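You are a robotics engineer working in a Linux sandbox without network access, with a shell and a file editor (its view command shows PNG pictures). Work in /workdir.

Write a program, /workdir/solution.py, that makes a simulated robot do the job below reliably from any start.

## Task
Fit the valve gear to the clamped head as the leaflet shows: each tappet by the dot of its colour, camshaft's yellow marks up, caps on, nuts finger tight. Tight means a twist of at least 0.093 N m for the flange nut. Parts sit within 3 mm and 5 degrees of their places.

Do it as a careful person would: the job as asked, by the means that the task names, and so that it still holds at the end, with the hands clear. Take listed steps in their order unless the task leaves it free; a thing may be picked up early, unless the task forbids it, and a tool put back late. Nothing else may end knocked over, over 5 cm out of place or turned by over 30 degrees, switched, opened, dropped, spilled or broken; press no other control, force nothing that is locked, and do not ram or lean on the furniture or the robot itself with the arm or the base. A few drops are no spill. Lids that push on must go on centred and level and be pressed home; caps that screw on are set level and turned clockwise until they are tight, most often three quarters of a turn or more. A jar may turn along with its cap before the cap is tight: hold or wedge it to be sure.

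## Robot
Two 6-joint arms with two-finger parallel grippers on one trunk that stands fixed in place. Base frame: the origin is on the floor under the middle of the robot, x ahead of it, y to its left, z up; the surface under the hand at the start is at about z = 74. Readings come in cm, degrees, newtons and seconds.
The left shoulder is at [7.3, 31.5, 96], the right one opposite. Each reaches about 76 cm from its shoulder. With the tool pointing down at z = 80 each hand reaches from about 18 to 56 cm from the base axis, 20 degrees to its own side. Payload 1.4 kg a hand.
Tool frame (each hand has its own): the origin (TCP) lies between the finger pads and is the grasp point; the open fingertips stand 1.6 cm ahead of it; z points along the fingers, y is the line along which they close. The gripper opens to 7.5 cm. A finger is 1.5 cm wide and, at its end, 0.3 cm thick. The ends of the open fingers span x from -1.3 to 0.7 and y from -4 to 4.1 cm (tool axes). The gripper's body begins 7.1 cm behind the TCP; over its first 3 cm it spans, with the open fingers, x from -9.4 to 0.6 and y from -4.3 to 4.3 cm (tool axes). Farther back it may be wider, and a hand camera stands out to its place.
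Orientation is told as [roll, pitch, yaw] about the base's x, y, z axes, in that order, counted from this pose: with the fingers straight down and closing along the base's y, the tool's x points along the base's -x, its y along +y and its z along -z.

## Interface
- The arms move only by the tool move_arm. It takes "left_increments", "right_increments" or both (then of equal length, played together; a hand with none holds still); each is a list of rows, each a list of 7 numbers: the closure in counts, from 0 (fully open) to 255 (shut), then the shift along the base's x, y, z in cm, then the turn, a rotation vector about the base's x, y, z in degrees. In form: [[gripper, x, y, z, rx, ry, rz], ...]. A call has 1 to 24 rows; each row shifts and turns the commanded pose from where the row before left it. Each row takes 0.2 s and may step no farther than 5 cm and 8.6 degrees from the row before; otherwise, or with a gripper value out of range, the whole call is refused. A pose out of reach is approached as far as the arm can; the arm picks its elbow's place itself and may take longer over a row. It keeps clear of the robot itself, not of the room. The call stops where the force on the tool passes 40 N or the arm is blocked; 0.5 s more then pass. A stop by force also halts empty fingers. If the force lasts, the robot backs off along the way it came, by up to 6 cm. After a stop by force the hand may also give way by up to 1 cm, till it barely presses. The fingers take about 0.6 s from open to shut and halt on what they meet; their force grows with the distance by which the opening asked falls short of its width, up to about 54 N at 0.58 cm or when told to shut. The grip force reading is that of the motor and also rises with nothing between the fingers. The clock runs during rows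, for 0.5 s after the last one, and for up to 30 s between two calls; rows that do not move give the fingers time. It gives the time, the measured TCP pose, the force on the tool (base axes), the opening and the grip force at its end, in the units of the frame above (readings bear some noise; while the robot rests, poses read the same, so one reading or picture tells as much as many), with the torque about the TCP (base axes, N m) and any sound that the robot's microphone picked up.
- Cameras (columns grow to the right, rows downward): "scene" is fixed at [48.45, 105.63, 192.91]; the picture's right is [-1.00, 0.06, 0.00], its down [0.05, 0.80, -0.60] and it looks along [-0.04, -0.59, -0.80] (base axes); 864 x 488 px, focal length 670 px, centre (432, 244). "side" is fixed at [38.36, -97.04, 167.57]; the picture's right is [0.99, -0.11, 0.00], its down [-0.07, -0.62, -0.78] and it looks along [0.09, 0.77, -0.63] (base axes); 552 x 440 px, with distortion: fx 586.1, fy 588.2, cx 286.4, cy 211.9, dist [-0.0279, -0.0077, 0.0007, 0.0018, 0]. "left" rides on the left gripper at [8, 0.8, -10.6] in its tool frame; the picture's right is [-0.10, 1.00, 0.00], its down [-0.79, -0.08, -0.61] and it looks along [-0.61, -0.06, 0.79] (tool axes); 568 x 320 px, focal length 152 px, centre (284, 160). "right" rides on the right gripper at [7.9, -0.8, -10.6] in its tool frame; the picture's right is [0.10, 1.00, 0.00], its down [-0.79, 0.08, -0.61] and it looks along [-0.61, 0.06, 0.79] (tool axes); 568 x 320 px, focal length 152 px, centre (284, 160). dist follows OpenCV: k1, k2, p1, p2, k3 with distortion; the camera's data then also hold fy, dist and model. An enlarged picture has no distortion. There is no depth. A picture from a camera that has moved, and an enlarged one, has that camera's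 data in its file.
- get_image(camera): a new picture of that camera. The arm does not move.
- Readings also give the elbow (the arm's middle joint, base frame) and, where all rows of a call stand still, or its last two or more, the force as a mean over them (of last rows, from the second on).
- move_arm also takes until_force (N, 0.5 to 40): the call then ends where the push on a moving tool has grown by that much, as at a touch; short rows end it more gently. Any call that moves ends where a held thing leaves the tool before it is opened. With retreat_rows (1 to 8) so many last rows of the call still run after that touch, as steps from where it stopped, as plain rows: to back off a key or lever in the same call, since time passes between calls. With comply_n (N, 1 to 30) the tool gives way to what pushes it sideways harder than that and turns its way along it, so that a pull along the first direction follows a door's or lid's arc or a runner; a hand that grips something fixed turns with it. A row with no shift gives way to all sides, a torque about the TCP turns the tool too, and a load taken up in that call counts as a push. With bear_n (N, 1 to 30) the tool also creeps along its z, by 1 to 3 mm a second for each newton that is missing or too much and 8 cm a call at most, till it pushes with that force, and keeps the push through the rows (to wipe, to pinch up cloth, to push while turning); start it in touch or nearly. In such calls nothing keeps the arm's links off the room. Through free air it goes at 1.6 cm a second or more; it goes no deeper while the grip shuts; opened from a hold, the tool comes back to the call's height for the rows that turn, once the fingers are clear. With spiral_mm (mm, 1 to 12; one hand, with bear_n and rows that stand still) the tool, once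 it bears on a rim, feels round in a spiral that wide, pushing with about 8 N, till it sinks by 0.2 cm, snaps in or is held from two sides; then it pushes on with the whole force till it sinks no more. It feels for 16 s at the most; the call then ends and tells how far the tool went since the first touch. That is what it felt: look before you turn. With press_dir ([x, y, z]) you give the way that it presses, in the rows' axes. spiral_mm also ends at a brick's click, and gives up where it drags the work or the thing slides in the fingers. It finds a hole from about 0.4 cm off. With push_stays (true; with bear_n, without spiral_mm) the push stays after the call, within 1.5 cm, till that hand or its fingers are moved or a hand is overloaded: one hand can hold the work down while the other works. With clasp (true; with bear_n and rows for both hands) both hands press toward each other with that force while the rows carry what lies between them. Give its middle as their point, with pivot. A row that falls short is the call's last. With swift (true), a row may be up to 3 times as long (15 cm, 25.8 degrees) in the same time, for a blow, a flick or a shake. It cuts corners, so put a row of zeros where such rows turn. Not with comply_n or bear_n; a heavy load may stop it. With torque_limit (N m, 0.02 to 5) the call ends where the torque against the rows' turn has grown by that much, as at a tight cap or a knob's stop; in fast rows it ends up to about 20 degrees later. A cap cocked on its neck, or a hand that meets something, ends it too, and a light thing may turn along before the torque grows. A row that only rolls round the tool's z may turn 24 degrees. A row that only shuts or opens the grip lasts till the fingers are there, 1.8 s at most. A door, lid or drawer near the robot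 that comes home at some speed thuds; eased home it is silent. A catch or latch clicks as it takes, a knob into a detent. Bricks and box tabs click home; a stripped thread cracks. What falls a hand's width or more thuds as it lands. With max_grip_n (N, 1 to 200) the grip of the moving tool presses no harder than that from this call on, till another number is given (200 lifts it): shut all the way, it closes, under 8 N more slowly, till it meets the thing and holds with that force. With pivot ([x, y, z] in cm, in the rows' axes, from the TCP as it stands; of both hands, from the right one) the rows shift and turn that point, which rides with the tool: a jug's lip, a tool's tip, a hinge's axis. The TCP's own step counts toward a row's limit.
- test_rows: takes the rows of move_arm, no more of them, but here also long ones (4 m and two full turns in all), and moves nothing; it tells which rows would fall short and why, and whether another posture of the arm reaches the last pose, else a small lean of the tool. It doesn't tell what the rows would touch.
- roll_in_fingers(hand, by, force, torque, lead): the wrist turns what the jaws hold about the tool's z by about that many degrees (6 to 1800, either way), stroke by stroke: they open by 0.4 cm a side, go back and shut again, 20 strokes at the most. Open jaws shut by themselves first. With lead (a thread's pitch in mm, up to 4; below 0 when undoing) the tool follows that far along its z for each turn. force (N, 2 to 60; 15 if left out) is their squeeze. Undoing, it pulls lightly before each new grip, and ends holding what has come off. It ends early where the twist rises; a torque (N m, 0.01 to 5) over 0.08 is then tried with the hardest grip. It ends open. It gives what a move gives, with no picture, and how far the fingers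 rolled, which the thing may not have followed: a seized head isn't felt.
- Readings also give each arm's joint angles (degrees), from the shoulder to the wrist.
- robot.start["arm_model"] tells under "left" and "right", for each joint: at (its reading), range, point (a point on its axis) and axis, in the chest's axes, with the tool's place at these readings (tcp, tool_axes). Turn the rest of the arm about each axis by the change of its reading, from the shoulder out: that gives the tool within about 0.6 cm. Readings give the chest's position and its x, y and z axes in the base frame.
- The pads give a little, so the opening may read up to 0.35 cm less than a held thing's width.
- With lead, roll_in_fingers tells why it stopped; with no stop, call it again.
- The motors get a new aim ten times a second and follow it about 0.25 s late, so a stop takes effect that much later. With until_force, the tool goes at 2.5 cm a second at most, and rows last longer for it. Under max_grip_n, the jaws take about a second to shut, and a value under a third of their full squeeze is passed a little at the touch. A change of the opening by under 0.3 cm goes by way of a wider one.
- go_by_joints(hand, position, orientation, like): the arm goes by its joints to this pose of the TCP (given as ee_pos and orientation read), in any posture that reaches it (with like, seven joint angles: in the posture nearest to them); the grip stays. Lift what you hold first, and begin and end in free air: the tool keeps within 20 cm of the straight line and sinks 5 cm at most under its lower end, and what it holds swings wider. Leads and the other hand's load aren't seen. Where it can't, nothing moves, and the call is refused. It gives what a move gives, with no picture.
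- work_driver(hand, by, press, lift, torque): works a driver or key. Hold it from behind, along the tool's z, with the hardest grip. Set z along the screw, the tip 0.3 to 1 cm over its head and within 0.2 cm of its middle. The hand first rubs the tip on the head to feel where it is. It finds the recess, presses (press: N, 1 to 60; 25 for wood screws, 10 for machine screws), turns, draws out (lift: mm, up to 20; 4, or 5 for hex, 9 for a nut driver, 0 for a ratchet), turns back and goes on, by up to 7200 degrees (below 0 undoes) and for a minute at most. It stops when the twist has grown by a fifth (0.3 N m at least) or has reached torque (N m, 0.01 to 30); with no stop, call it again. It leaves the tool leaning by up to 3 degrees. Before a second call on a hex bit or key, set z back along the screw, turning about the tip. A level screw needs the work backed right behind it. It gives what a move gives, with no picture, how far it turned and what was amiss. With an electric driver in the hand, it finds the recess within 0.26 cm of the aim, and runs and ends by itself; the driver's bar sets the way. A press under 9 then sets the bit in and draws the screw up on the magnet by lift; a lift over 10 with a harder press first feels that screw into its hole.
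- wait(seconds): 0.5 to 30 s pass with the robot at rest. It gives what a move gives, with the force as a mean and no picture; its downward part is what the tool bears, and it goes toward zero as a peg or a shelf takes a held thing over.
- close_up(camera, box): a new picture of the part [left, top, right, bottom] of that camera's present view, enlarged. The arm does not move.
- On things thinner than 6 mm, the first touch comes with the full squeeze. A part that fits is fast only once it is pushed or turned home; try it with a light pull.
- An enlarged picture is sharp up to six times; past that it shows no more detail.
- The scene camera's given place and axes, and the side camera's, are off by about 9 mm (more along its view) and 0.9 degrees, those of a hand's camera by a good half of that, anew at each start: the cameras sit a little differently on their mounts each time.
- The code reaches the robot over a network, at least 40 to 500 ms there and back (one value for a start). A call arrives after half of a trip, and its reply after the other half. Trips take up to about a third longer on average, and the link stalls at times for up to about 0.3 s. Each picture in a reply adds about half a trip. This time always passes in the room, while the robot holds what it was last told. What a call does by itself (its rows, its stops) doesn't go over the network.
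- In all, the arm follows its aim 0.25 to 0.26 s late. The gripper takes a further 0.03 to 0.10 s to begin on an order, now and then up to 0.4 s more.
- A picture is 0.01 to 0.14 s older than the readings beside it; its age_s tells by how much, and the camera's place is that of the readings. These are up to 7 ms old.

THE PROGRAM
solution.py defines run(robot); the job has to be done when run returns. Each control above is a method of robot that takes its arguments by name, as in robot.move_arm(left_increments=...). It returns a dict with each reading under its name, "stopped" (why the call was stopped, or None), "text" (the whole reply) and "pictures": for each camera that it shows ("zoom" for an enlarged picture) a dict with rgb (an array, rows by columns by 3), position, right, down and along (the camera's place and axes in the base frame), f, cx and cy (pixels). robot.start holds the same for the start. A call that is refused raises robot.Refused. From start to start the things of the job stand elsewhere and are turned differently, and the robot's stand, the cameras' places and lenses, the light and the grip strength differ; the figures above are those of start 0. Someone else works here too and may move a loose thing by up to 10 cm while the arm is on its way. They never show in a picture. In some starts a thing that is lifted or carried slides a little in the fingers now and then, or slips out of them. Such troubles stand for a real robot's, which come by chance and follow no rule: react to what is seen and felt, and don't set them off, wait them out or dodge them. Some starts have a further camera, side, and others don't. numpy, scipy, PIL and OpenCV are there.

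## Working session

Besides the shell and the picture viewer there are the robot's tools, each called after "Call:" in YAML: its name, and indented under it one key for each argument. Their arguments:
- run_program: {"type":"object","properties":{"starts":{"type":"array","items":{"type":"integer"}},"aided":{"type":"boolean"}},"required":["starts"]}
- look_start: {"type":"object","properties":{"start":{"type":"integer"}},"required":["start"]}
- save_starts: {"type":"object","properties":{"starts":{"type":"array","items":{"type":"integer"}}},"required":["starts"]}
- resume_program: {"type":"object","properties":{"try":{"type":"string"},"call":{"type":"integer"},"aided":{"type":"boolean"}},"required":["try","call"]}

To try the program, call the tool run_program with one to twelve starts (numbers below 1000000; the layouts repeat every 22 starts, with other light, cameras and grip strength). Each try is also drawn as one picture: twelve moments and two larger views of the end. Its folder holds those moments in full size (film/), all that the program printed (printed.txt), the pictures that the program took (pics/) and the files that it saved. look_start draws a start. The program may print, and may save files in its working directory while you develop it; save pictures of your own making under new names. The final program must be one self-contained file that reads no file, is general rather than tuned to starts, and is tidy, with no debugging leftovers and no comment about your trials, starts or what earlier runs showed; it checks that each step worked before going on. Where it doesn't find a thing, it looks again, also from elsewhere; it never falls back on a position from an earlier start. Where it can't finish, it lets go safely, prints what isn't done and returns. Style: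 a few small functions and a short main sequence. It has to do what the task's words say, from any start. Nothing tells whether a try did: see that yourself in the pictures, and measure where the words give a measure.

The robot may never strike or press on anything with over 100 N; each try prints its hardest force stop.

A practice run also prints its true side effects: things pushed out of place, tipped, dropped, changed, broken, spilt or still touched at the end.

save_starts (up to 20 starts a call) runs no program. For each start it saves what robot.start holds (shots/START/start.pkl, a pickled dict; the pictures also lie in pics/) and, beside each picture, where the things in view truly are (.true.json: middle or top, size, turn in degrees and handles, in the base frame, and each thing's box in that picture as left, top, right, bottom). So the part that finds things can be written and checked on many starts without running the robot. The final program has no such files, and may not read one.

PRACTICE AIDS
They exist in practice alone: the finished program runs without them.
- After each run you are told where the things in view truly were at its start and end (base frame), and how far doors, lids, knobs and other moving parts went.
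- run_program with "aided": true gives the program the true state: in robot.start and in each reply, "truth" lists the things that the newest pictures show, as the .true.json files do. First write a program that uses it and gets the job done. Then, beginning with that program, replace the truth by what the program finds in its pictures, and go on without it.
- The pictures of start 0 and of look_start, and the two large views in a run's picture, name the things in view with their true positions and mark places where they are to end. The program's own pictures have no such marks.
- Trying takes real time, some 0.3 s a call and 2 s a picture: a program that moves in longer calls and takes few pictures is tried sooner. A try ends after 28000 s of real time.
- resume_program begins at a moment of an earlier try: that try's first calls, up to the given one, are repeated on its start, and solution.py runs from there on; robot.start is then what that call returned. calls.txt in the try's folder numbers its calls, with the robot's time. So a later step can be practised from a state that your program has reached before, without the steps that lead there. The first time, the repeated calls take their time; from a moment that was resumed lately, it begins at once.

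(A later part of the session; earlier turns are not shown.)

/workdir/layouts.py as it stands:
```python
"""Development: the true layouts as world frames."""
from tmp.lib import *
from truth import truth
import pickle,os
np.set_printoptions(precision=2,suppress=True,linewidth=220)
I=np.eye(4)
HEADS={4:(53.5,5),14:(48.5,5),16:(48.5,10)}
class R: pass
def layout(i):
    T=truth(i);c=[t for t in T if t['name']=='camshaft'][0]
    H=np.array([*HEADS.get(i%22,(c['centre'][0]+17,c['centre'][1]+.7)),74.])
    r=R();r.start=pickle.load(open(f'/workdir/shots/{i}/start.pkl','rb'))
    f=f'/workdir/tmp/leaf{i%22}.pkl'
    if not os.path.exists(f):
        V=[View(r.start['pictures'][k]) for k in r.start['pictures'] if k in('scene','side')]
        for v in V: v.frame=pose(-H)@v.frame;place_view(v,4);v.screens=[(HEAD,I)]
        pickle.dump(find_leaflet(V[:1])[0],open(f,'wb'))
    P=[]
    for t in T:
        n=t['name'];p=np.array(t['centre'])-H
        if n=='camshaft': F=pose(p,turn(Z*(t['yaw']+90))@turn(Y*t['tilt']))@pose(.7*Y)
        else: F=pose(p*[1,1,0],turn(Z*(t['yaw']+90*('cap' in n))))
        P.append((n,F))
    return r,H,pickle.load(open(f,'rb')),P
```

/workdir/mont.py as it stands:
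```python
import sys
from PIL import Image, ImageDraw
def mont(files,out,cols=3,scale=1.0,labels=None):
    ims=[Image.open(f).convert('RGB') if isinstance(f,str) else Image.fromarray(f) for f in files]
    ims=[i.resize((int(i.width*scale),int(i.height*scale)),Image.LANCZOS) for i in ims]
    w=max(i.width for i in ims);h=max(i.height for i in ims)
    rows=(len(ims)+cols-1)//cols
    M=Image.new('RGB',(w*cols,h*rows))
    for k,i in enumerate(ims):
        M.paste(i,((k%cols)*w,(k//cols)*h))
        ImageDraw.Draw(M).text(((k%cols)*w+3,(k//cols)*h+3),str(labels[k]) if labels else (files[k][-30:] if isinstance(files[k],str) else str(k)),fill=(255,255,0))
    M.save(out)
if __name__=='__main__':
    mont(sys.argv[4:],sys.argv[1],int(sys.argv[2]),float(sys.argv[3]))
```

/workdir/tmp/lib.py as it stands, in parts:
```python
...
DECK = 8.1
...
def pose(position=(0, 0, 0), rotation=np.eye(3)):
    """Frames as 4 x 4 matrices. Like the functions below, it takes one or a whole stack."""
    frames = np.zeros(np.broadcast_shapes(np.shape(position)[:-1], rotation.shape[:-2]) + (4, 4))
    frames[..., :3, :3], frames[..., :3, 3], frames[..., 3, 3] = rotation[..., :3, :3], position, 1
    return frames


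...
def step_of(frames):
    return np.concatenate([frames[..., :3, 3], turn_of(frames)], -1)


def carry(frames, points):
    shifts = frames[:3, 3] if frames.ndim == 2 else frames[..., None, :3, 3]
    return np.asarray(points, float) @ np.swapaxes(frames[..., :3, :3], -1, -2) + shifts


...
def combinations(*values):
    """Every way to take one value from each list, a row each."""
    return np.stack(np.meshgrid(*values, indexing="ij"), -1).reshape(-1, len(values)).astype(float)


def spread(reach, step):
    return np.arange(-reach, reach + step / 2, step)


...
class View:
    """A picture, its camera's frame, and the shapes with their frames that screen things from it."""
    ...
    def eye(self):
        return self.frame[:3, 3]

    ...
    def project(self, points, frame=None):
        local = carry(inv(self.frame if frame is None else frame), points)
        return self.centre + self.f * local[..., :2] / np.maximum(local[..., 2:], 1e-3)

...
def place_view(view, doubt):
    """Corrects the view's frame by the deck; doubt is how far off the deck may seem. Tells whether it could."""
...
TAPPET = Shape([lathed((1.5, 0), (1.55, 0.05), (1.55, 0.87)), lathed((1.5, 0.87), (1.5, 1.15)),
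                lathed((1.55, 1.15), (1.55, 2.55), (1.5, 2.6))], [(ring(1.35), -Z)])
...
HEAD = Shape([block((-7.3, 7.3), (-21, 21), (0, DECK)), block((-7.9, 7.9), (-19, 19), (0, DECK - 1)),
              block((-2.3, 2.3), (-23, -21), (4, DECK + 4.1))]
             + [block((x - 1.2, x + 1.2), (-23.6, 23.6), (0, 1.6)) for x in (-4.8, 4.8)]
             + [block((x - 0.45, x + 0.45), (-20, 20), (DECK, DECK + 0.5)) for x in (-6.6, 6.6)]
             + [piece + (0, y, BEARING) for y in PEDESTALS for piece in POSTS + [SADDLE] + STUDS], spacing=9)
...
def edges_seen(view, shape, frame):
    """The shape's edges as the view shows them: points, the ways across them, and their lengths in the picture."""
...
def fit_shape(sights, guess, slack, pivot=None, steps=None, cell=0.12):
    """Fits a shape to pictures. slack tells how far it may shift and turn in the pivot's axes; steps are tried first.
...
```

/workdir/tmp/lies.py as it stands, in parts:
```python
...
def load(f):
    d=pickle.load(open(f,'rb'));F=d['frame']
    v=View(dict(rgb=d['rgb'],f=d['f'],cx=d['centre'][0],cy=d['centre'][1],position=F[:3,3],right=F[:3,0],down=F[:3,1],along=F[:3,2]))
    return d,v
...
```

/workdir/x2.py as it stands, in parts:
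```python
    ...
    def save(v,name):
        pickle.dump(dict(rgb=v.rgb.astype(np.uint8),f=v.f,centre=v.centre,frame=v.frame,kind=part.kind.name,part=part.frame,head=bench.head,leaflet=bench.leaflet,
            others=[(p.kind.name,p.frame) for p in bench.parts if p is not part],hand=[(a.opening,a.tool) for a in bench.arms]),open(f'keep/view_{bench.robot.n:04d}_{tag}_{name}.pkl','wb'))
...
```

```bash
cd /workdir; sed -n '1729,1795p' runs/043_start152/calls.txt | awk '{printf "%s %s %s; ", $1,$2,$4}'; P=runs/043_start152/pics; python3 mont.py tmp/m.png 3 0.8 $P/1808_zoom.png $P/1809_zoom.png $P/1814_zoom.png $P/1816_zoom.png $P/1798_zoom.png $P/1799_zoom.png; cat $P/1814_zoom.json $P/1816_zoom.json; cat plan_test.py
```

```text
1729 3374.5 move_arm; 1730 3380.4 move_arm; 1731 3384.3 move_arm; 1732 3384.7 close_up; 1733 3387.9 move_arm; 1734 3388.3 close_up; 1735 3390.3 move_arm; 1736 3392.0 move_arm; 1737 3393.6 move_arm; 1738 3395.4 move_arm; 1739 3397.0 move_arm; 1740 3398.6 move_arm; 1741 3400.3 move_arm; 1742 3401.9 move_arm; 1743 3403.6 move_arm; 1744 3404.8 move_arm; 1745 3407.3 move_arm; 1746 3410.6 move_arm; 1747 3412.6 move_arm; 1748 3418.1 move_arm; 1749 3420.3 move_arm; 1750 3424.5 move_arm; 1751 3426.7 move_arm; 1752 3430.9 move_arm; 1753 3433.1 move_arm; 1754 3437.1 move_arm; 1755 3439.3 move_arm; 1756 3443.4 move_arm; 1757 3445.7 move_arm; 1758 3449.7 move_arm; 1759 3451.9 move_arm; 1760 3456.7 move_arm; 1761 3458.9 move_arm; 1762 3463.0 move_arm; 1763 3465.2 move_arm; 1764 3469.4 move_arm; 1765 3470.5 move_arm; 1766 3474.3 move_arm; 1767 3477.0 move_arm; 1768 3479.3 move_arm; 1769 3483.1 move_arm; 1770 3485.2 move_arm; 1771 3489.5 move_arm; 1772 3491.6 move_arm; 1773 3496.3 move_arm; 1774 3498.3 move_arm; 1775 3503.1 move_arm; 1776 3505.3 move_arm; 1777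 3509.5 move_arm; 1778 3511.5 move_arm; 1779 3516.8 move_arm; 1780 3519.1 move_arm; 1781 3523.2 move_arm; 1782 3525.5 move_arm; 1783 3529.4 move_arm; 1784 3531.6 move_arm; 1785 3535.7 move_arm; 1786 3537.9 move_arm; 1787 3542.4 move_arm; 1788 3544.1 move_arm; 1789 3545.3 move_arm; 1790 3547.0 move_arm; 1791 3553.0 move_arm; 1792 3555.8 move_arm; {"position": [34.84, -4.99, 92.93], "right": [-0.0442, -0.9989, 0.017], "down": [-0.9381, 0.0473, 0.3432], "along": [-0.3436, -0.0008, -0.9391], "f": 812.5, "cx": 283.2, "cy": 262.7, "age_s": 0.039}{"position": [34.91, -4.76, 91.08], "right": [-0.0297, -0.9993, 0.0258], "down": [-0.9386, 0.0367, 0.3429], "along": [-0.3436, -0.0139, -0.939], "f": 911.6, "cx": 285.2, "cy": 247.4, "age_s": 0.035}"""Development: plans whole jobs on the true layouts, with routes, without a robot."""
from layouts import *
import tmp.lib as lib,time,sys
KN={'black tappet':BLACK,'silver tappet':SILVER,'camshaft':SHAFT,'camshaft cap':CAPS,'flange nut':NUTS}
def seats():
    dots=[SILVER,BLACK,BLACK,SILVER]*2
    S=[Seat(k,(0,y,6.4)) for k in(BLACK,SILVER) for y,d in zip(BORES,dots) if d is k]+[Seat(SHAFT,(0,0,BEARING))]
    return S+[Seat(CAPS,(0,y,BEARING)) for y in(0,19.5,-19.5)]+[Seat(NUTS,(x,y,13)) for y in(0,19.5,-19.5) for x in(2.7,-2.7)]
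def jump(b,a,T,out):
    P=hand_points(round(a.opening,1))
    if a.part: P=np.vstack([P,carry(a.held,a.part.kind.shape.points[::7])])
    r=route_to(a,T,P,b.things(a.part))
    if r is None: out.append('NOROUTE')
    a.joints=a.joints_at(T)
for i in map(int,sys.argv[1:]):
    r,H,L,P=layout(i);b=Bench(r);b.head=H;b.leaflet=L
    for a in b.arms: a.stand=pose(-H)@a.stand;a.joints=a.joints_at(pose(-H)@PARKED[a.side])
    b.parts=[Part(KN[n],F) for n,F in P]
    if i==4: b.parts[[p.kind for p in b.parts].index(SHAFT)].frame@=turned(180*Y)
    t0=time.process_time();out=[]
    for s in seats():
        if not b.loose(s.kind):
            if s.kind is not NUTS: out.append('none');continue
            b.parts.append(Part(NUTS,pose([-8,-33,0])))
        out.append('|'+s.kind.name[:3])
        for hop in range(5):
            e=Errand(b,s,0)
            try: p,g,firm,_=e.first_grip();(a,rel),*_=g.items()
            except Mishap: out.append('FAIL'+str([q.frame[:2,3].round() for q in b.loose(s.kind)]));b.parts.remove(b.loose(s.kind)[0]);break
            if len(g)>1: out.append('BOTH');p.frame=s.frame;p.fitted=True;break
            a.opening=s.kind.span;jump(b,a,backed(p.frame@rel,3.8),out);a.joints=a.joints_at(p.frame@rel)
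            a.part,a.held,a.opening=p,inv(rel),s.kind.width
            w=e.way_to_seat(a) if firm else None
            out.append(a.side[0].upper()+('' if firm else '~%d/%.2f'%(90-angle_between((p.frame@rel)[:3,1],Z),room_around(carry(p.frame@rel,hand_points(s.kind.span)),b.things()))))
            if w:
                jump(b,a,raised(w[1],s.kind.mouth+3)@rel,out);p.frame=s.frame;p.fitted=True;a.part=None
                if w[0]: out.append(str(w[0]))
                break
            try: F=e.best_stopover(a)
            except Mishap: out.append('NOSPOT');a.part=None;b.parts.remove(p);break
            jump(b,a,raised(F,3)@rel,out);p.frame=F;a.part=None;out.append('(%d,%d,%d)'%tuple(F[:3,3].round())+(str(turn_of(F).round()) if s.kind is SHAFT else ''))
    print(i,H[:2],' '.join(out),'%.0fs'%(time.process_time()-t0),flush=True)
```

View /workdir/tmp/m.png

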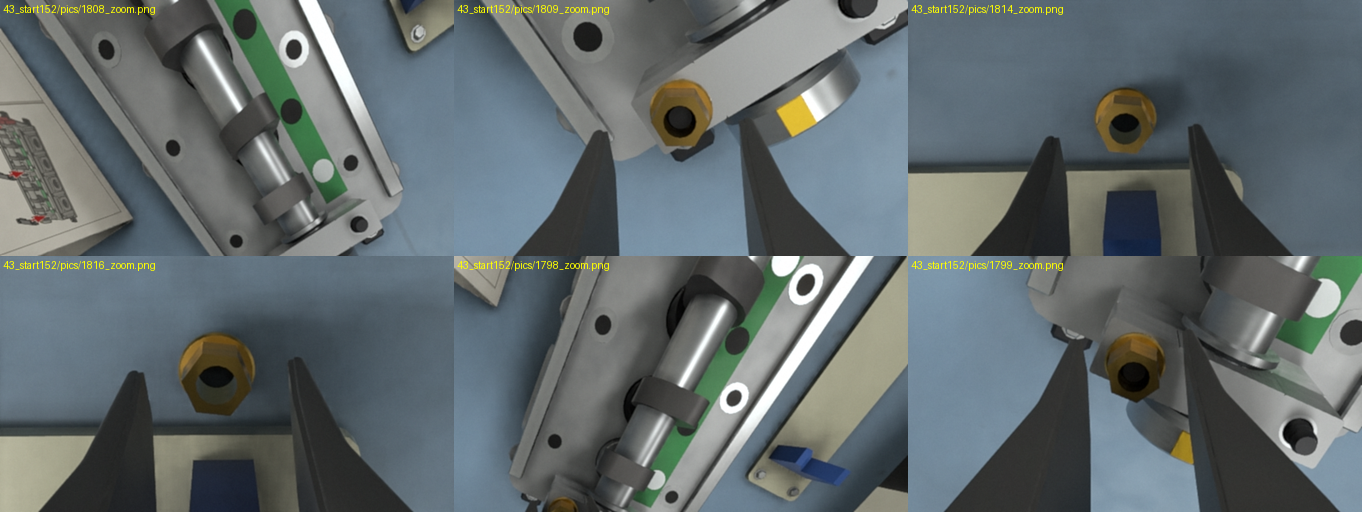

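```bash
cd /workdir; grep -h -B1 "  picked" runs/041_*/log.txt | grep "!!" | cut -c1-170; echo; grep -n close_up runs/043_start153/calls.txt | awk '{printf "%s(%d) ", $1,$2}' | sed 's/[0-9]*://g' | cut -c1-2400; echo; ls runs/043_start153/pics/*.png | sed 's/.*\///;s/_zoom.png//' | sort -n | tr '\n' ' ' | cut -c1-1200
```

```text
577 880s !! None ['right hand out of reach, approached as far as the arm can: row 2 (row 2: the arm would meet the other arm; short by 0.8 cm and 1.0 degrees)']
779 1300s !! stopped in row 1 (left hand): the force on the tool passed its limit at 40 N (the readings are from after the stop); the commanded pose is now the measured o
464 740s !! stopped in row 8 (left hand): the held thing left the tool; the commanded pose is now the measured one ['stopped in row 8 (left hand): the held thing left the

3(8) 4(9) 5(10) 6(10) 8(12) 10(14) 12(16) 15(22) 18(27) 21(33) 24(40) 27(45) 28(46) 30(48) 32(50) 34(52) 38(65) 41(70) 44(76) 47(81) 50(86) 51(86) 53(93) 54(95) 55(96) 56(97) 57(98) 58(101) 59(103) 60(106) 61(107) 62(108) 63(110) 64(112) 65(112) 66(116) 67(119) 68(123) 69(123) 70(126) 71(130) 72(130) 73(133) 74(136) 75(137) 76(139) 77(143) 78(143) 79(144) 80(144) 81(145) 82(146) 83(146) 84(147) 85(148) 88(159) 90(163) 98(181) 99(182) 103(188) 104(189) 114(207) 123(224) 124(224) 128(235) 130(239) 138(259) 139(260) 149(276) 150(277) 160(295) 169(311) 170(312) 173(319) 175(323) 182(336) 183(337) 188(345) 189(345) 201(367) 213(389) 214(390) 217(396) 219(400) 234(429) 235(429) 243(442) 244(443) 269(487) 278(503) 279(504) 282(511) 284(515) 293(537) 294(537) 299(545) 300(546) 315(573) 328(596) 329(597) 332(606) 334(610) 343(630) 344(631) 348(637) 349(638) 363(663) 371(678) 372(678) 376(688) 377(689) 378(690) 381(699) 382(700) 383(700) 384(701) 385(702) 386(702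) 387(703) 388(705) 389(706) 390(707) 391(707) 392(708) 393(709) 394(709) 395(710) 396(710) 397(711) 398(712) 399(712) 400(713) 401(714) 402(714) 403(715) 404(715) 405(716) 406(717) 409(723) 412(728) 416(739) 419(744) 423(754) 426(759) 427(759) 431(769) 434(774) 438(783) 441(788) 445(800) 446(800) 449(805) 453(819) 454(819) 457(824) 462(839) 463(840) 469(856) 472(862) 476(874) 477(874) 481(885) 485(894) 489(902) 492(909) 496(921) 500(931) 504(940) 505(941) 509(953) 511(956) 523(982) 524(982) 530(992) 531(993) 568(1058) 569(1059) 595(1121) 596(1122) 634(1207) 635(1207) 656(1255) 658(1259) 667(1279) 668(1279) 672(1285) 673(1286) 710(1351) 711(1352) 740(1418) 741(1419) 779(1504) 780(1505) 833(1623) 835(1626) 844(1646) 845(1647) 849(1653) 850(1653) 887(1719) 909(1775) 910(1775) 948(1861) 949(1861) 1002(1982) 1004(1986) 1013(2006) 1014(2006) 1018(2012) 1019(2013) 1056(2078) 1082(2139) 1083(2140) 1121(2222) 1122(2223) 1175(2344) 1177(2347) 1190(2375) 1191(2376) 1197(2385) 1198(2386) 1235(2451) 1257(2507) 1258(2508) 1288(2578) 1289(2579) 1337(2690) 1339(2694) 1347(2713) 1348(2713) 1352(2719) 1353(2720) 1390(2786) 1391(2787) 1418(2854) 1419(2854) 1457(2939) 1458(2939) 1503(3044) 1504(3045) 1507(3051) 1508(3052) 1509(3055) 1510(3056) 1511(3056) 1512(3059) 1513(3059) 1514(3060) 1515(3061) 1516(3061) 1517(3062) 1518(3062) 1519(3063) 1520(3064) 1521(3064) 1522(3065) 1523(3066) 1524(3066) 1525(3067) 1526(3067) 1527(3070) 1

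000_left.png 000_right.png 000_scene.png 000_side.png 004 005 006 007 009 012 014 018 022 026 030 034 035 037 040 042 048 052 056 060 063 065 068 069 070 071 072 074 075 076 078 079 080 081 082 084 085 087 088 089 091 092 093 094 096 097 098 099 100 102 103 104 105 106 107 111 113 123 125 129 130 142 152 153 158 160 170 171 182 183 194 204 205 209 211 219 220 225 226 239 252 253 257 259 275 276 285 286 313 322 323 326 329 338 339 345 346 362 375 376 380 382 391 392 396 397 412 421 422 426 427 428 431 432 433 434 435 436 437 438 439 440 441 442 443 444 446 447 448 449 450 451 452 453 454 455 456 457 460 463 467 470 475 478 479 483 486 490 493 498 499 502 506 507 510 516 517 523 526 530 531 536 540 544 547 551 556 560 561 565 567 580 581 587 588 626 627 654 655 695 696 717 719 729 730 734 735 773 774 804 805 844 845 899 901 910 911 915 916 954 977 978 1016 1017 1072 1074 1083 1084 1088 1089 1127 1153 1154 1193 1194 1248 1250 1263 1264 1270 1271 1309 1331 1332 1363 1364 1413 1415 1423 1424 1428 1429 1466 1467 1495 1496 1534 1535 1581 1582 1585 1586 1587 1588 1589 1590 1591 1592 1593 1594 1595 1596 1597 1598 1599 1600 1601 1602 1603 1604 1605 1606 1607 1608 1609 1610 1611 1614 1617 161
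```

```bash
cd /workdir; cat > tmp/callpics.py <<'E'
"""callpics.py run_start lo hi: a montage of the close-ups of these calls."""
import sys,glob,os,subprocess,cv2,numpy as np
d='runs/'+sys.argv[1];lo,hi=map(int,sys.argv[2:4])
calls=[int(l.split()[0]) for l in open(d+'/calls.txt') if 'close_up' in l]
pics=sorted(glob.glob(d+'/pics/*_zoom.png'),key=lambda p:int(os.path.basename(p).split('_')[0]))
assert len(calls)==len(pics),(len(calls),len(pics))
ims=[]
for c,p in zip(calls,pics):
    if lo<=c<=hi:
        im=cv2.resize(cv2.imread(p),(454,256));cv2.putText(im,f'{c} {os.path.basename(p)[:-9]}',(4,16),0,.5,(0,255,255),1);ims.append(im)
ims+=[ims[0]*0]*(-len(ims)%3)
cv2.imwrite('tmp/m.png',np.vstack([np.hstack(ims[i:i+3]) for i in range(0,len(ims),3)]))
E
python3 tmp/callpics.py 043_start153 328 380; sed -n '328,382p' runs/043_start153/calls.txt | awk '{printf "%s %s %s; ", $1,$2,$4}'
```

```text
328 596.5 close_up; 329 597.3 close_up; 330 600.2 move_arm; 331 606.2 move_arm; 332 606.6 close_up; 333 609.9 move_arm; 334 610.3 close_up; 335 612.5 move_arm; 336 614.2 move_arm; 337 615.9 move_arm; 338 617.6 move_arm; 339 619.4 move_arm; 340 622.0 move_arm; 341 628.0 move_arm; 342 630.1 move_arm; 343 630.5 close_up; 344 631.3 close_up; 345 633.5 move_arm; 346 635.2 move_arm; 347 636.9 move_arm; 348 637.4 close_up; 349 638.2 close_up; 350 640.1 move_arm; 351 641.9 move_arm; 352 643.6 move_arm; 353 645.3 move_arm; 354 647.0 move_arm; 355 648.7 move_arm; 356 651.4 move_arm; 357 653.3 move_arm; 358 655.0 move_arm; 359 656.3 move_arm; 360 658.8 move_arm; 361 660.3 move_arm; 362 662.7 move_arm; 363 663.1 close_up; 364 665.2 move_arm; 365 666.9 move_arm; 366 668.6 move_arm; 367 671.5 move_arm; 368 673.9 move_arm; 369 675.6 move_arm; 370 677.7 move_arm; 371 678.1 close_up; 372 678.9 close_up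; 373 681.5 move_arm; 374 685.6 move_arm; 375 688.2 move_arm; 376 688.6 close_up; 377 689.3 close_up; 378 690.7 close_up; 379 694.0 move_arm; 380 699.0 move_arm; 381 699.4 close_up; 382 700.0 close_up; 
```

View /workdir/tmp/m.png

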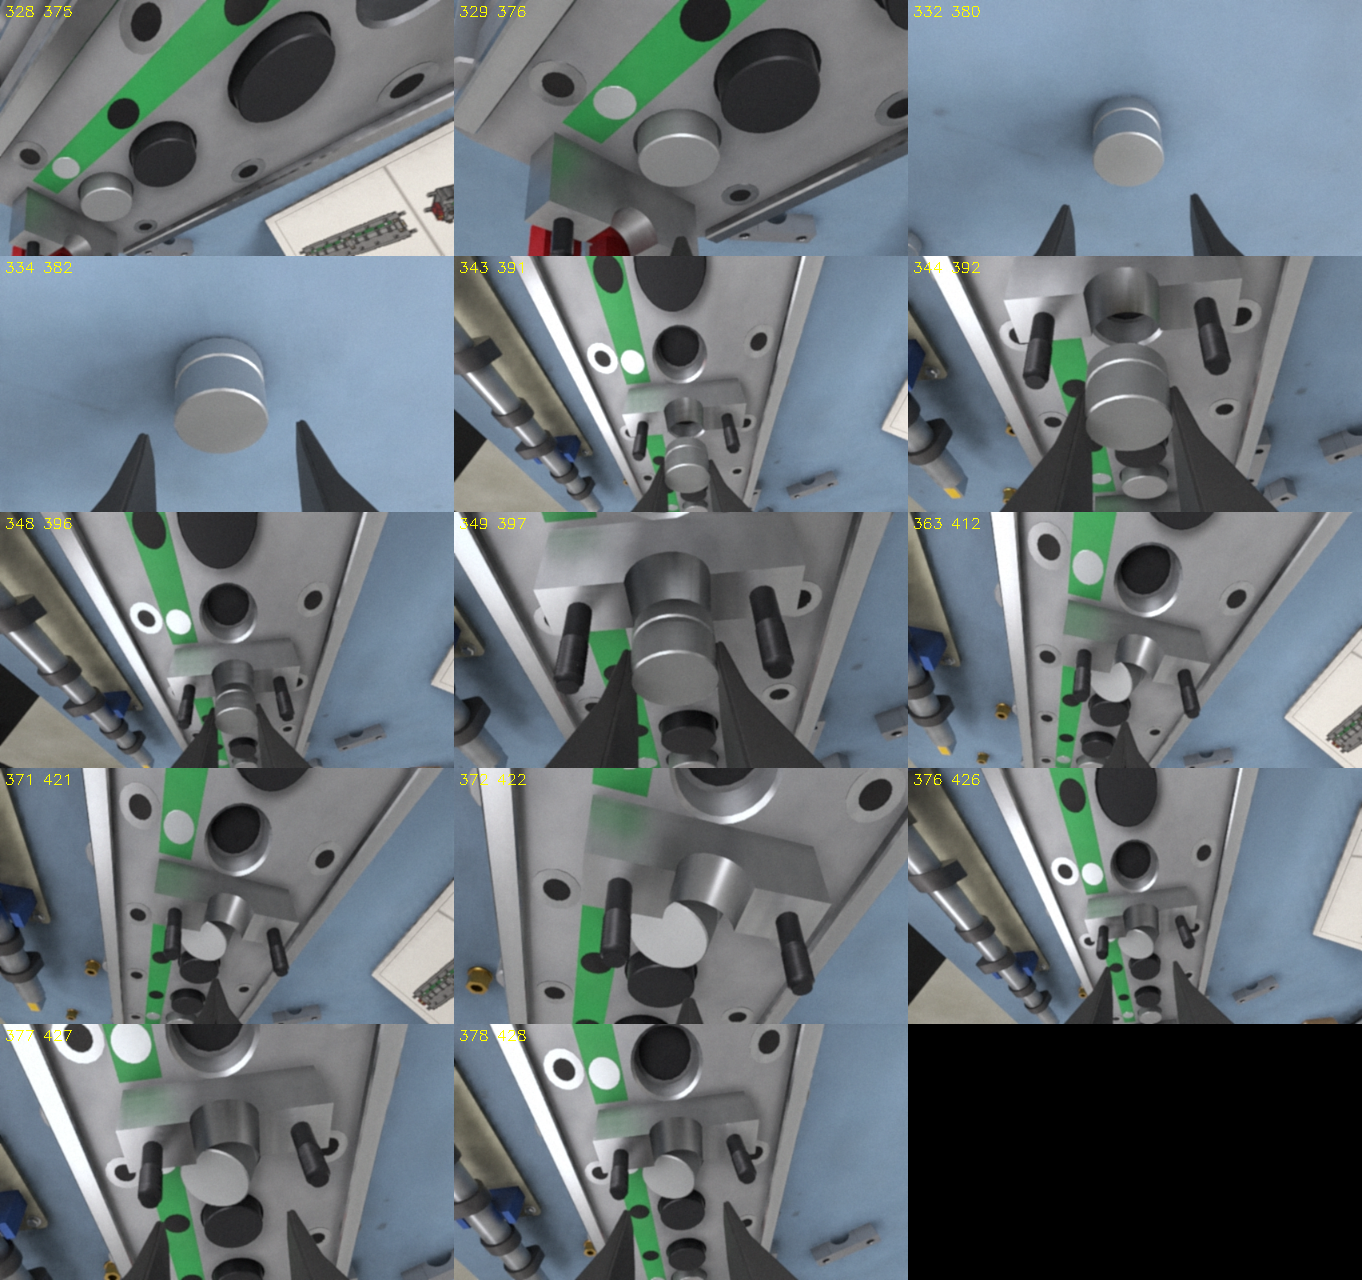

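```bash
cd /workdir; python3 -c "import dev;dev.load()"; cat > tmp/cock153.py <<'E'
import sys;sys.path.insert(0,'/workdir')
from tmp.lib import *
import json,time
from PIL import Image
np.set_printoptions(precision=2,suppress=True)
def V(n,d='runs/043_start153/pics/'):
    p=json.load(open(f'{d}{n}_zoom.json'));p['rgb']=np.array(Image.open(f'{d}{n}_zoom.png').convert('RGB'));v=View(p);v.frame=pose(-np.array([53.5,15,74]))@v.frame;v.screens=[(HEAD,np.eye(4))];return v
ims=[]
for a,b in((391,392),(396,397),(412,412),(421,422),(426,427),(426,428)):
    v=V(a);g=v.frame;ok=place_view(v,4);w=V(b);w.frame=v.frame@inv(g)@w.frame
    guess=pose((0,-2.6,DECK+(3 if a==391 else .9 if a==396 else -.3)));t=time.time()
    steps=combinations(*[spread(.9,.15)]*2,spread(.3,.3),*[spread(24,8)]*2,[0])
    F,m=fit_shape([(w,TAPPET)],guess,[.5,.5,.3,10,10,0],steps=steps,cell=.12)
    print(a,b,ok,step_of(F),'top',carry(F,2.6*Z),'%.2f'%m,len(steps),time.time()-t)
    im=w.rgb.astype(np.uint8).copy()
    for u in w.project(edges_seen(w,TAPPET,F)[0]): cv2.circle(im,tuple(((u-.5)*16).astype(int).tolist()),14,(255,0,0),-1,16,4)
    ims.append(im)
Image.fromarray(np.vstack([np.hstack(ims[i:i+2]) for i in (0,2,4)])).save('tmp/m.png')
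E
python3 tmp/cock153.py
```

```text
391 392 True [-0.14 -2.74 11.19 -3.35  0.58  0.  ] top [-0.12 -2.59 13.79] 0.70 24843 0.3373246192932129
396 397 True [-0.13 -2.95  9.06  0.62  0.18 -0.  ] top [-0.12 -2.98 11.66] 0.59 24843 0.19759440422058105
412 412 True [  0.23  -2.62   7.67  -5.78 -27.3   -0.08] top [-0.96 -2.37  9.97] 0.75 24843 0.11782479286193848
421 422 True [  0.15  -2.67   7.48  -0.96 -17.78   0.  ] top [-0.65 -2.63  9.96] 0.80 24843 0.12630748748779297
426 427 True [  0.17  -2.52   7.61  -0.46 -18.62  -0.09] top [-0.66 -2.5  10.08] 0.70 24843 0.13129353523254395
426 428 True [  0.19  -2.47   7.7   -0.88 -19.15  -0.03] top [-0.66 -2.43 10.15] 0.72 24843 0.12001228332519531
```

View /workdir/tmp/m.png

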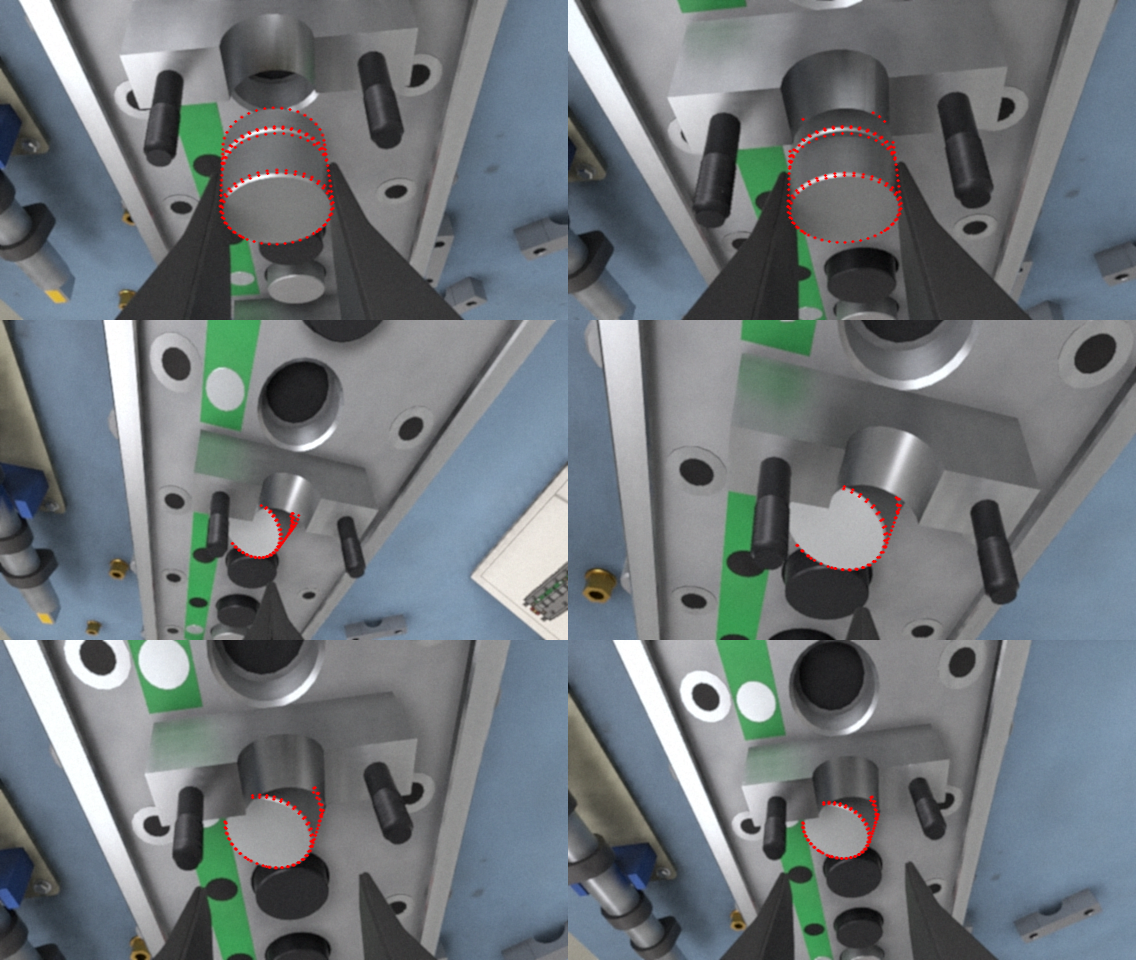

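```bash
cd /workdir; for s in 144 150; do grep close_up runs/043_start$s/calls.txt | awk '$1>250 && $1<760 {printf "%s ", $1}'; echo; echo; done; grep -h -B40 "wouldn't go in" runs/041_*/log.txt | grep "FIT\|sunk\|glide\|refit\|bearings\|##" | cut -c1-170 | tail -40; grep -l "sit down" runs/0[34]*/log.txt
```

```text
255 256 262 263 279 289 290 293 295 307 308 312 313 326 335 336 340 342 351 352 356 357 373 374 387 388 404 405 422 437 438 440 452 453 457 458 467 476 477 481 483 491 492 496 497 514 527 528 531 533 541 542 547 548 558 572 573 577 579 586 588 598 599 600 608 609 610 628 637 638 641 643 659 660 664 665 679 691 692 695 697 704 705 709 710 723 736 737 740 742 

257 258 263 267 269 293 295 303 304 313 314 324 333 334 337 339 353 354 359 370 379 380 383 385 403 404 409 410 426 435 436 440 442 463 465 476 477 483 484 496 505 506 510 512 520 521 525 541 560 573 599 601 608 609 615 616 635 649 650 654 655 657 664 665 674 675 686 694 695 699 701 709 710 715 716 727 737 738 741 743 754 755 

336 492s   glide  6 [ 0.14 -0.03  0.08]
338 496s  FIT 0 [-33.  63.  43.  63. -21.  53.]
341 503s   bearings deck [ 0.04  0.25 -0.04]
342 503s   refit  [-0.02 -0.01  0.03  0.13 -0.05 -0.06] 0.66 0.66 open [2.97]
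347 510s   glide  5 [-0.04  0.09 -0.06]
347 510s   bearings NONE [0. 0. 0.]
348 510s   refit  [-0.   -0.01 -0.   -0.13 -0.1   0.01] 0.69 0.69 open [2.97]
351 515s   glide  3 [-0.03  0.   -0.05]
353 519s   sunk (array([-0.14, -0.17,  1.52, -0.56,  0.43,  0.26]), 'F', array([ 1.2, -0.9,  1.4]))
354 520s   sunk (array([-0.1 , -0.21,  1.45, -0.85,  0.48,  0.28]), 'F', array([ 0.5, -0.6,  5. ]))
356 524s   bearings NONE [0. 0. 0.]
357 524s   refit  [ 0.   -0.   -0.   -0.01 -0.07 -0.  ] 0.66 0.65 open [2.97]
368 539s   glide  11 [ 0.05 -0.    0.05]
370 544s   sunk (array([-0.1 , -0.33,  1.5 , -0.97,  0.62,  0.23]), 'F', array([ 0.1, -1.3,  2.8]))
371 545s   sunk (array([-0.18, -0.21,  1.44, -0.84,  0.45,  0.19]), 'F', array([ 3.9, -2.9,  5.6]))
372 562s   sunk (array([-0.54, -0.62,  1.46, -6.15,  4.97,  0.45]), 'F', array([ 0.8, -3.5,  7.1]))
375 565s   bearings deck [-0.15  0.1   0.05]
376 565s   refit  [-0.04  0.    0.05 -0.31 -0.37  0.07] 0.64 0.62 open [2.97]
380 571s   glide  4 [-0.01 -0.06  0.04]
382 575s   sunk (array([-0.1 , -0.23,  1.44, -0.98,  0.51,  0.22]), 'F', array([ 0.9, -0.4,  4.1]))
383 577s   sunk (array([-0.09, -0.19,  1.4 , -0.96,  0.42,  0.32]), 'F', array([-0.1, -0.4,  6.3]))
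384 594s   sunk (array([-0.37, -0.25,  1.4 ,  0.01, -0.46,  0.73]), 'F', array([0. , 1.9, 8. ]))
387 597s   bearings NONE [-0.03  0.02  0.03]
388 597s   refit  [ 0.02 -0.   -0.03  0.    0.32 -0.01] 0.68 0.69 open [2.97]
392 603s   glide  4 [-0.05  0.04  0.07]
394 607s   sunk (array([-0.17, -0.22,  1.52, -0.81,  0.51, -0.07]), 'F', array([-1.2, -0.1,  1.4]))
395 609s   sunk (array([-0.09, -0.16,  1.4 , -0.66,  0.25,  0.2 ]), 'F', array([-2.1,  0.6,  6.1]))
396 626s   sunk (array([-0.3 , -0.21,  1.4 ,  0.1 , -0.19,  0.23]), 'F', array([-4.7,  4.5,  6.9]))
398 629s ## silver tappet at x = 0, y = -2.6: it wouldn't go in
runs/034_start54/log.txt
```

```bash
cd /workdir; python3 tmp/callpics.py 043_start144 436 500; sed -n '436,500p' runs/043_start144/calls.txt | awk '{printf "%s %s %s; ", $1,$2,substr($4,1,1)}'; echo;  sed -n '500,610p' runs/043_start150/calls.txt | awk '{printf "%s %s %s; ", $1,$2,substr($4,1,1)}'
```

```text
436 728.6 m; 437 728.7 c; 438 729.1 c; 439 731.9 m; 440 732.0 c; 441 733.6 m; 442 735.0 m; 443 736.5 m; 444 737.9 m; 445 739.3 m; 446 740.8 m; 447 742.2 m; 448 743.6 m; 449 745.2 m; 450 747.4 m; 451 749.8 m; 452 749.9 c; 453 750.3 c; 454 751.9 m; 455 753.3 m; 456 754.7 m; 457 754.9 c; 458 755.2 c; 459 756.8 m; 460 759.5 m; 461 761.3 m; 462 762.8 m; 463 763.8 m; 464 766.0 m; 465 767.2 m; 466 768.9 m; 467 769.1 c; 468 770.9 m; 469 772.4 m; 470 773.8 m; 471 775.2 m; 472 777.3 m; 473 779.1 m; 474 780.6 m; 475 782.6 m; 476 782.7 c; 477 783.1 c; 478 785.4 m; 479 790.7 m; 480 794.9 m; 481 795.0 c; 482 797.8 m; 483 797.9 c; 484 799.7 m; 485 801.1 m; 486 802.6 m; 487 804.0 m; 488 805.0 m; 489 807.3 m; 490 812.5 m; 491 812.6 c; 492 813.0 c; 493 814.8 m; 494 816.2 m; 495 817.7 m; 496 817.8 c; 497 818.2 c; 498 819.8 m; 499 821.2 m; 500 822.7 m; 
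500 897.1 m; 501 899.3 m; 502 901.2 m; 503 902.7 m; 504 904.9 m; 505 905.1 c; 506 905.6 c; 507 907.4 m; 508 912.2 m; 509 917.7 m; 510 917.9 c; 511 921.0 m; 512 921.2 c; 513 923.0 m; 514 924.6 m; 515 926.1 m; 516 927.6 m; 517 928.8 m; 518 931.2 m; 519 935.7 m; 520 935.9 c; 521 936.4 c; 522 938.3 m; 523 939.9 m; 524 941.5 m; 525 941.8 c; 526 943.5 m; 527 945.0 m; 528 946.6 m; 529 948.1 m; 530 949.7 m; 531 951.2 m; 532 952.7 m; 533 954.2 m; 534 955.8 m; 535 957.3 m; 536 959.9 m; 537 962.0 m; 538 963.7 m; 539 965.6 m; 540 967.6 m; 541 967.8 c; 542 969.6 m; 543 971.1 m; 544 972.7 m; 545 974.3 m; 546 975.8 m; 547 977.3 m; 548 978.9 m; 549 980.4 m; 550 981.9 m; 551 983.4 m; 552 985.0 m; 553 986.5 m; 554 989.1 m; 555 991.3 m; 556 993.0 m; 557 1008.5 m; 558 1010.1 m; 559 1012.2 m; 560 1012.4 c; 561 1014.2 m; 562 1015.7 m; 563 1017.3 m; 564 1018.8 m; 565 1020.4 m; 566 1021.9 m; 567 1024.6 m; 568 1026.8 m; 569 1028.6 m; 570 1045.5 m; 571 1047.1 m; 572 1049.0 m; 573 1049.2 c; 574 1051.3 m; 575 1053.2 m; 576 1055.0 m; 577 1059.0 m; 578 1061.8 m; 579 1063.5 m; 580 1080.4 m; 581 1082.2 m; 582 1084.3 m; 583 1086.5 m; 584 1094.4 m; 585 1096.2 m; 586 1097.9 m; 587 1099.5 m; 588 1101.0 m; 589 1102.5 m; 590 1104.5 m; 591 1106.1 m; 592 1107.6 m; 593 1108.8 m; 594 1111.1 m; 595 1112.8 m; 596 1118.1 m; 597 1123.7 m; 598 1125.0 m; 599 1125.2 c; 600 1128.0 m; 601 1128.2 c; 602 1129.9 m; 603 1131.5 m; 604 1133.0 m; 605 1134.2 m; 606 1136.5 m; 607 1141.8 m; 608 1142.0 c; 609 1142.6 c; 610 1144.4 m; 
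```

View /workdir/tmp/m.png

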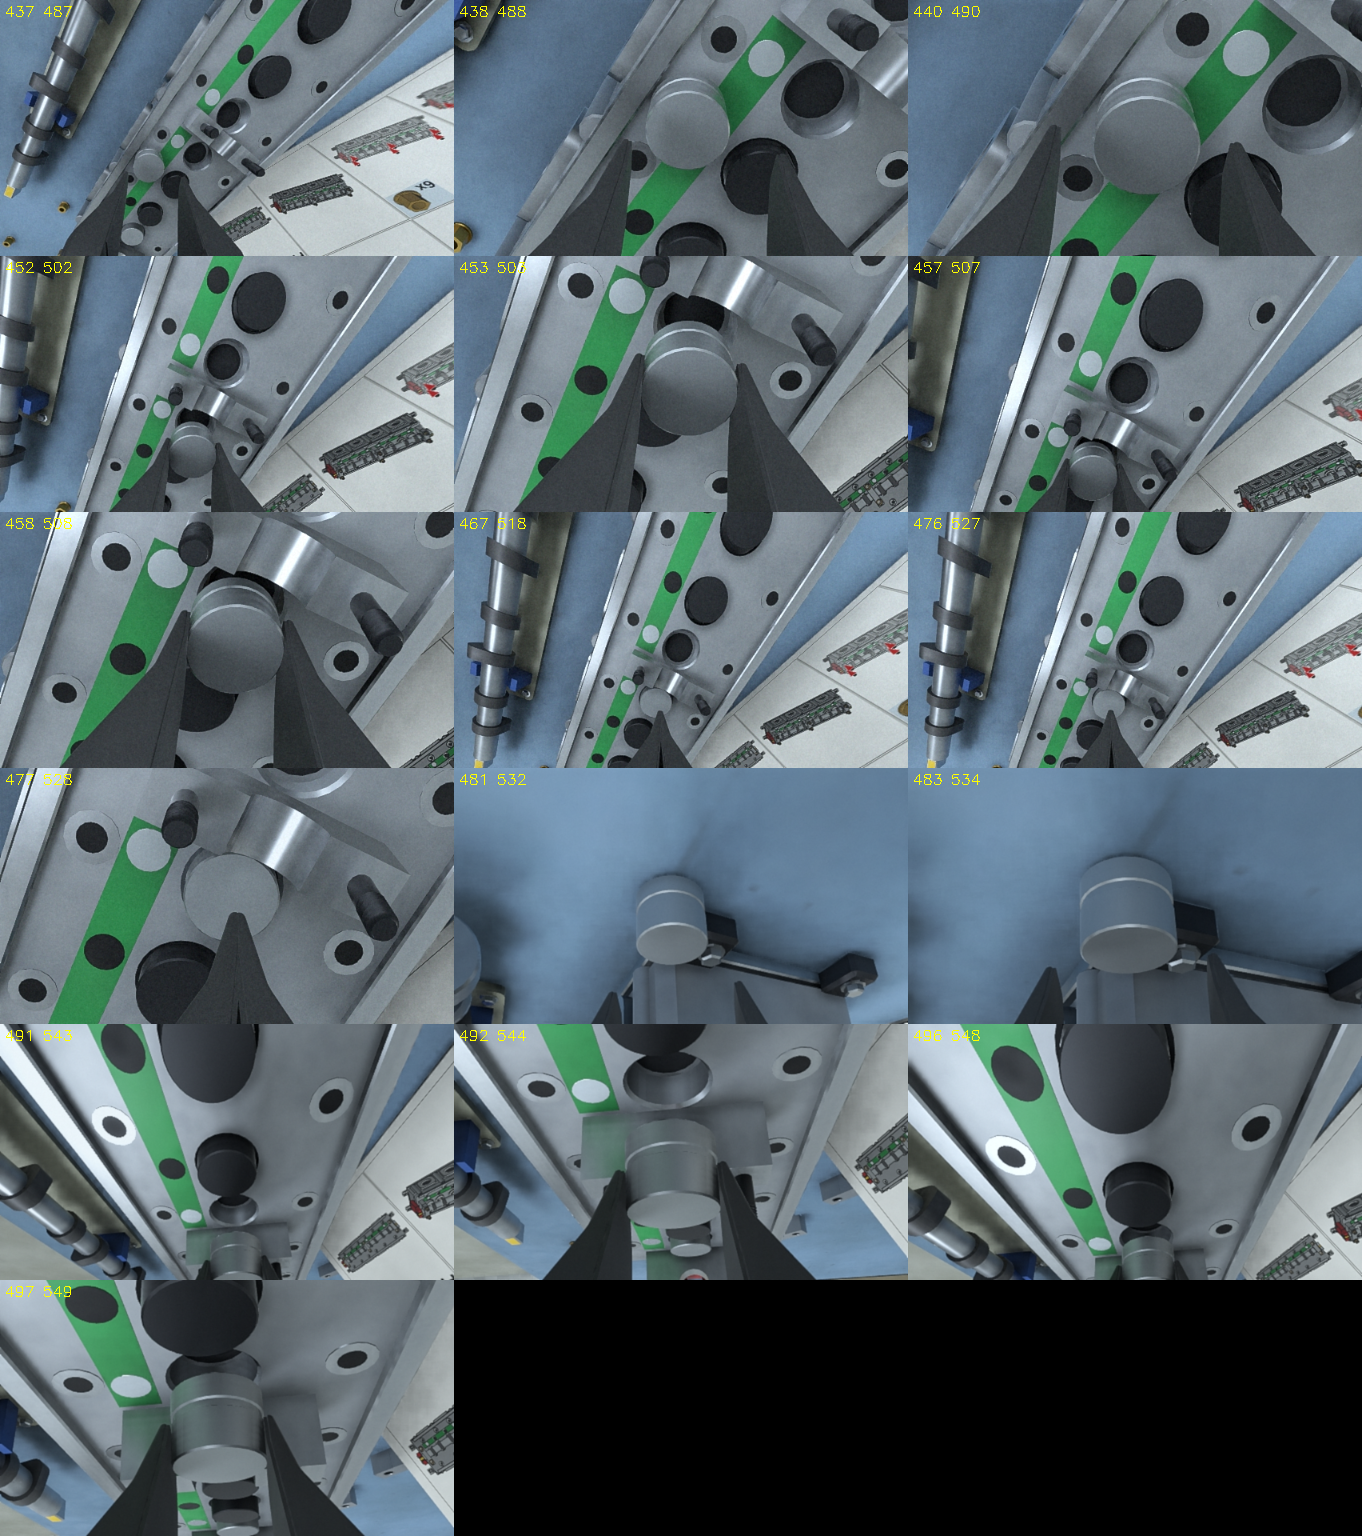

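```bash
cd /workdir; grep close_up runs/043_start149/calls.txt | awk '$1>560 && $1<860 {printf "%s ", $1}'; echo; python3 - <<'E'
import json,glob,os
d='runs/043_start149'
calls=[int(l.split()[0]) for l in open(d+'/calls.txt') if 'close_up' in l]
pics=sorted(glob.glob(d+'/pics/*_zoom.json'),key=lambda p:int(os.path.basename(p).split('_')[0]))
for c,p in zip(calls,pics):
    if 640<c<800: j=json.load(open(p));print(c,j['position'],j['along'],j['f'])
E
```

```text
564 574 575 578 580 592 593 602 603 614 623 624 627 628 632 636 640 642 647 649 674 675 677 685 686 691 692 703 716 717 720 722 731 732 737 738 758 759 776 777 793 794 809 810 832 833 
642 [49.26, -15.13, 87.07] [0.8507, 0.0939, -0.5172] 493.8
647 [56.78, -12.27, 83.25] [0.9876, 0.1249, 0.0945] 151.8
649 [50.8, -14.22, 83.59] [0.9793, 0.108, -0.1712] 330.9
674 [27.43, 23.23, 91.9] [-0.0597, -0.5446, -0.8366] 219.2
675 [27.43, 23.23, 91.9] [-0.0597, -0.5445, -0.8366] 461.9
677 [27.68, 21.76, 90.14] [-0.0772, -0.5412, -0.8373] 508.2
685 [33.74, 30.37, 104.39] [0.5426, -0.0664, -0.8374] 462.3
686 [33.74, 30.37, 104.39] [0.5426, -0.0663, -0.8374] 442.7
691 [33.73, 30.4, 102.34] [0.5362, -0.0623, -0.8418] 425.5
692 [33.73, 30.4, 102.34] [0.5362, -0.0622, -0.8418] 441.7
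703 [34.2, 30.48, 101.57] [0.7443, -0.0607, -0.6651] 394.7
716 [34.04, 30.38, 101.19] [0.7437, -0.0712, -0.6646] 399.9
717 [34.04, 30.38, 101.19] [0.7438, -0.0712, -0.6646] 437.8
720 [35.1, 0.72, 90.17] [-0.407, -0.5527, -0.7272] 601.3
722 [35.18, 0.52, 88.08] [-0.4107, -0.5498, -0.7275] 763.9
731 [39.54, 3.43, 103.0] [0.5023, 0.4634, -0.7301] 289.7
732 [39.54, 3.43, 102.99] [0.5023, 0.4634, -0.7301] 627.7
737 [39.53, 3.67, 100.77] [0.4981, 0.4563, -0.7373] 273.9
738 [39.53, 3.67, 100.77] [0.4981, 0.4563, -0.7373] 627.7
758 [39.61, 3.68, 99.57] [0.5066, 0.4479, -0.7368] 292.9
759 [39.61, 3.68, 99.57] [0.5066, 0.4479, -0.7368] 624.1
776 [39.56, 3.79, 99.34] [0.5012, 0.4538, -0.7368] 299.9
777 [39.56, 3.79, 99.34] [0.5011, 0.4539, -0.7368] 615.0
793 [39.47, 3.79, 99.33] [0.5063, 0.4518, -0.7346] 297.7
794 [39.47, 3.79, 99.34] [0.5064, 0.4518, -0.7345] 617.4
```

```bash
cd /workdir; python3 tmp/callpics.py 043_start149 627 677; sed -n '625,678p' runs/043_start149/calls.txt | awk '{printf "%s %s %s; ", $1,$2,substr($4,1,1)}'
```

```text
625 1012.7 m; 626 1016.1 m; 627 1016.4 c; 628 1016.8 c; 629 1020.5 m; 630 1022.9 m; 631 1026.4 m; 632 1026.6 c; 633 1030.6 m; 634 1057.4 m; 635 1060.6 m; 636 1060.8 c; 637 1065.2 m; 638 1071.7 m; 639 1074.3 m; 640 1074.5 c; 641 1078.1 m; 642 1078.3 c; 643 1079.8 m; 644 1081.5 m; 645 1087.0 m; 646 1091.0 m; 647 1091.2 c; 648 1094.6 m; 649 1094.8 c; 650 1096.8 m; 651 1098.5 m; 652 1100.0 m; 653 1101.5 m; 654 1103.0 m; 655 1104.5 m; 656 1105.6 m; 657 1107.9 m; 658 1113.7 m; 659 1117.0 m; 660 1118.7 m; 661 1120.3 m; 662 1121.9 m; 663 1123.3 m; 664 1124.8 m; 665 1126.7 m; 666 1128.2 m; 667 1129.7 m; 668 1130.8 m; 669 1133.1 m; 670 1134.2 m; 671 1140.0 m; 672 1142.0 m; 673 1146.9 m; 674 1147.1 c; 675 1147.6 c; 676 1151.1 m; 677 1151.3 c; 678 1152.9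 m; 
```

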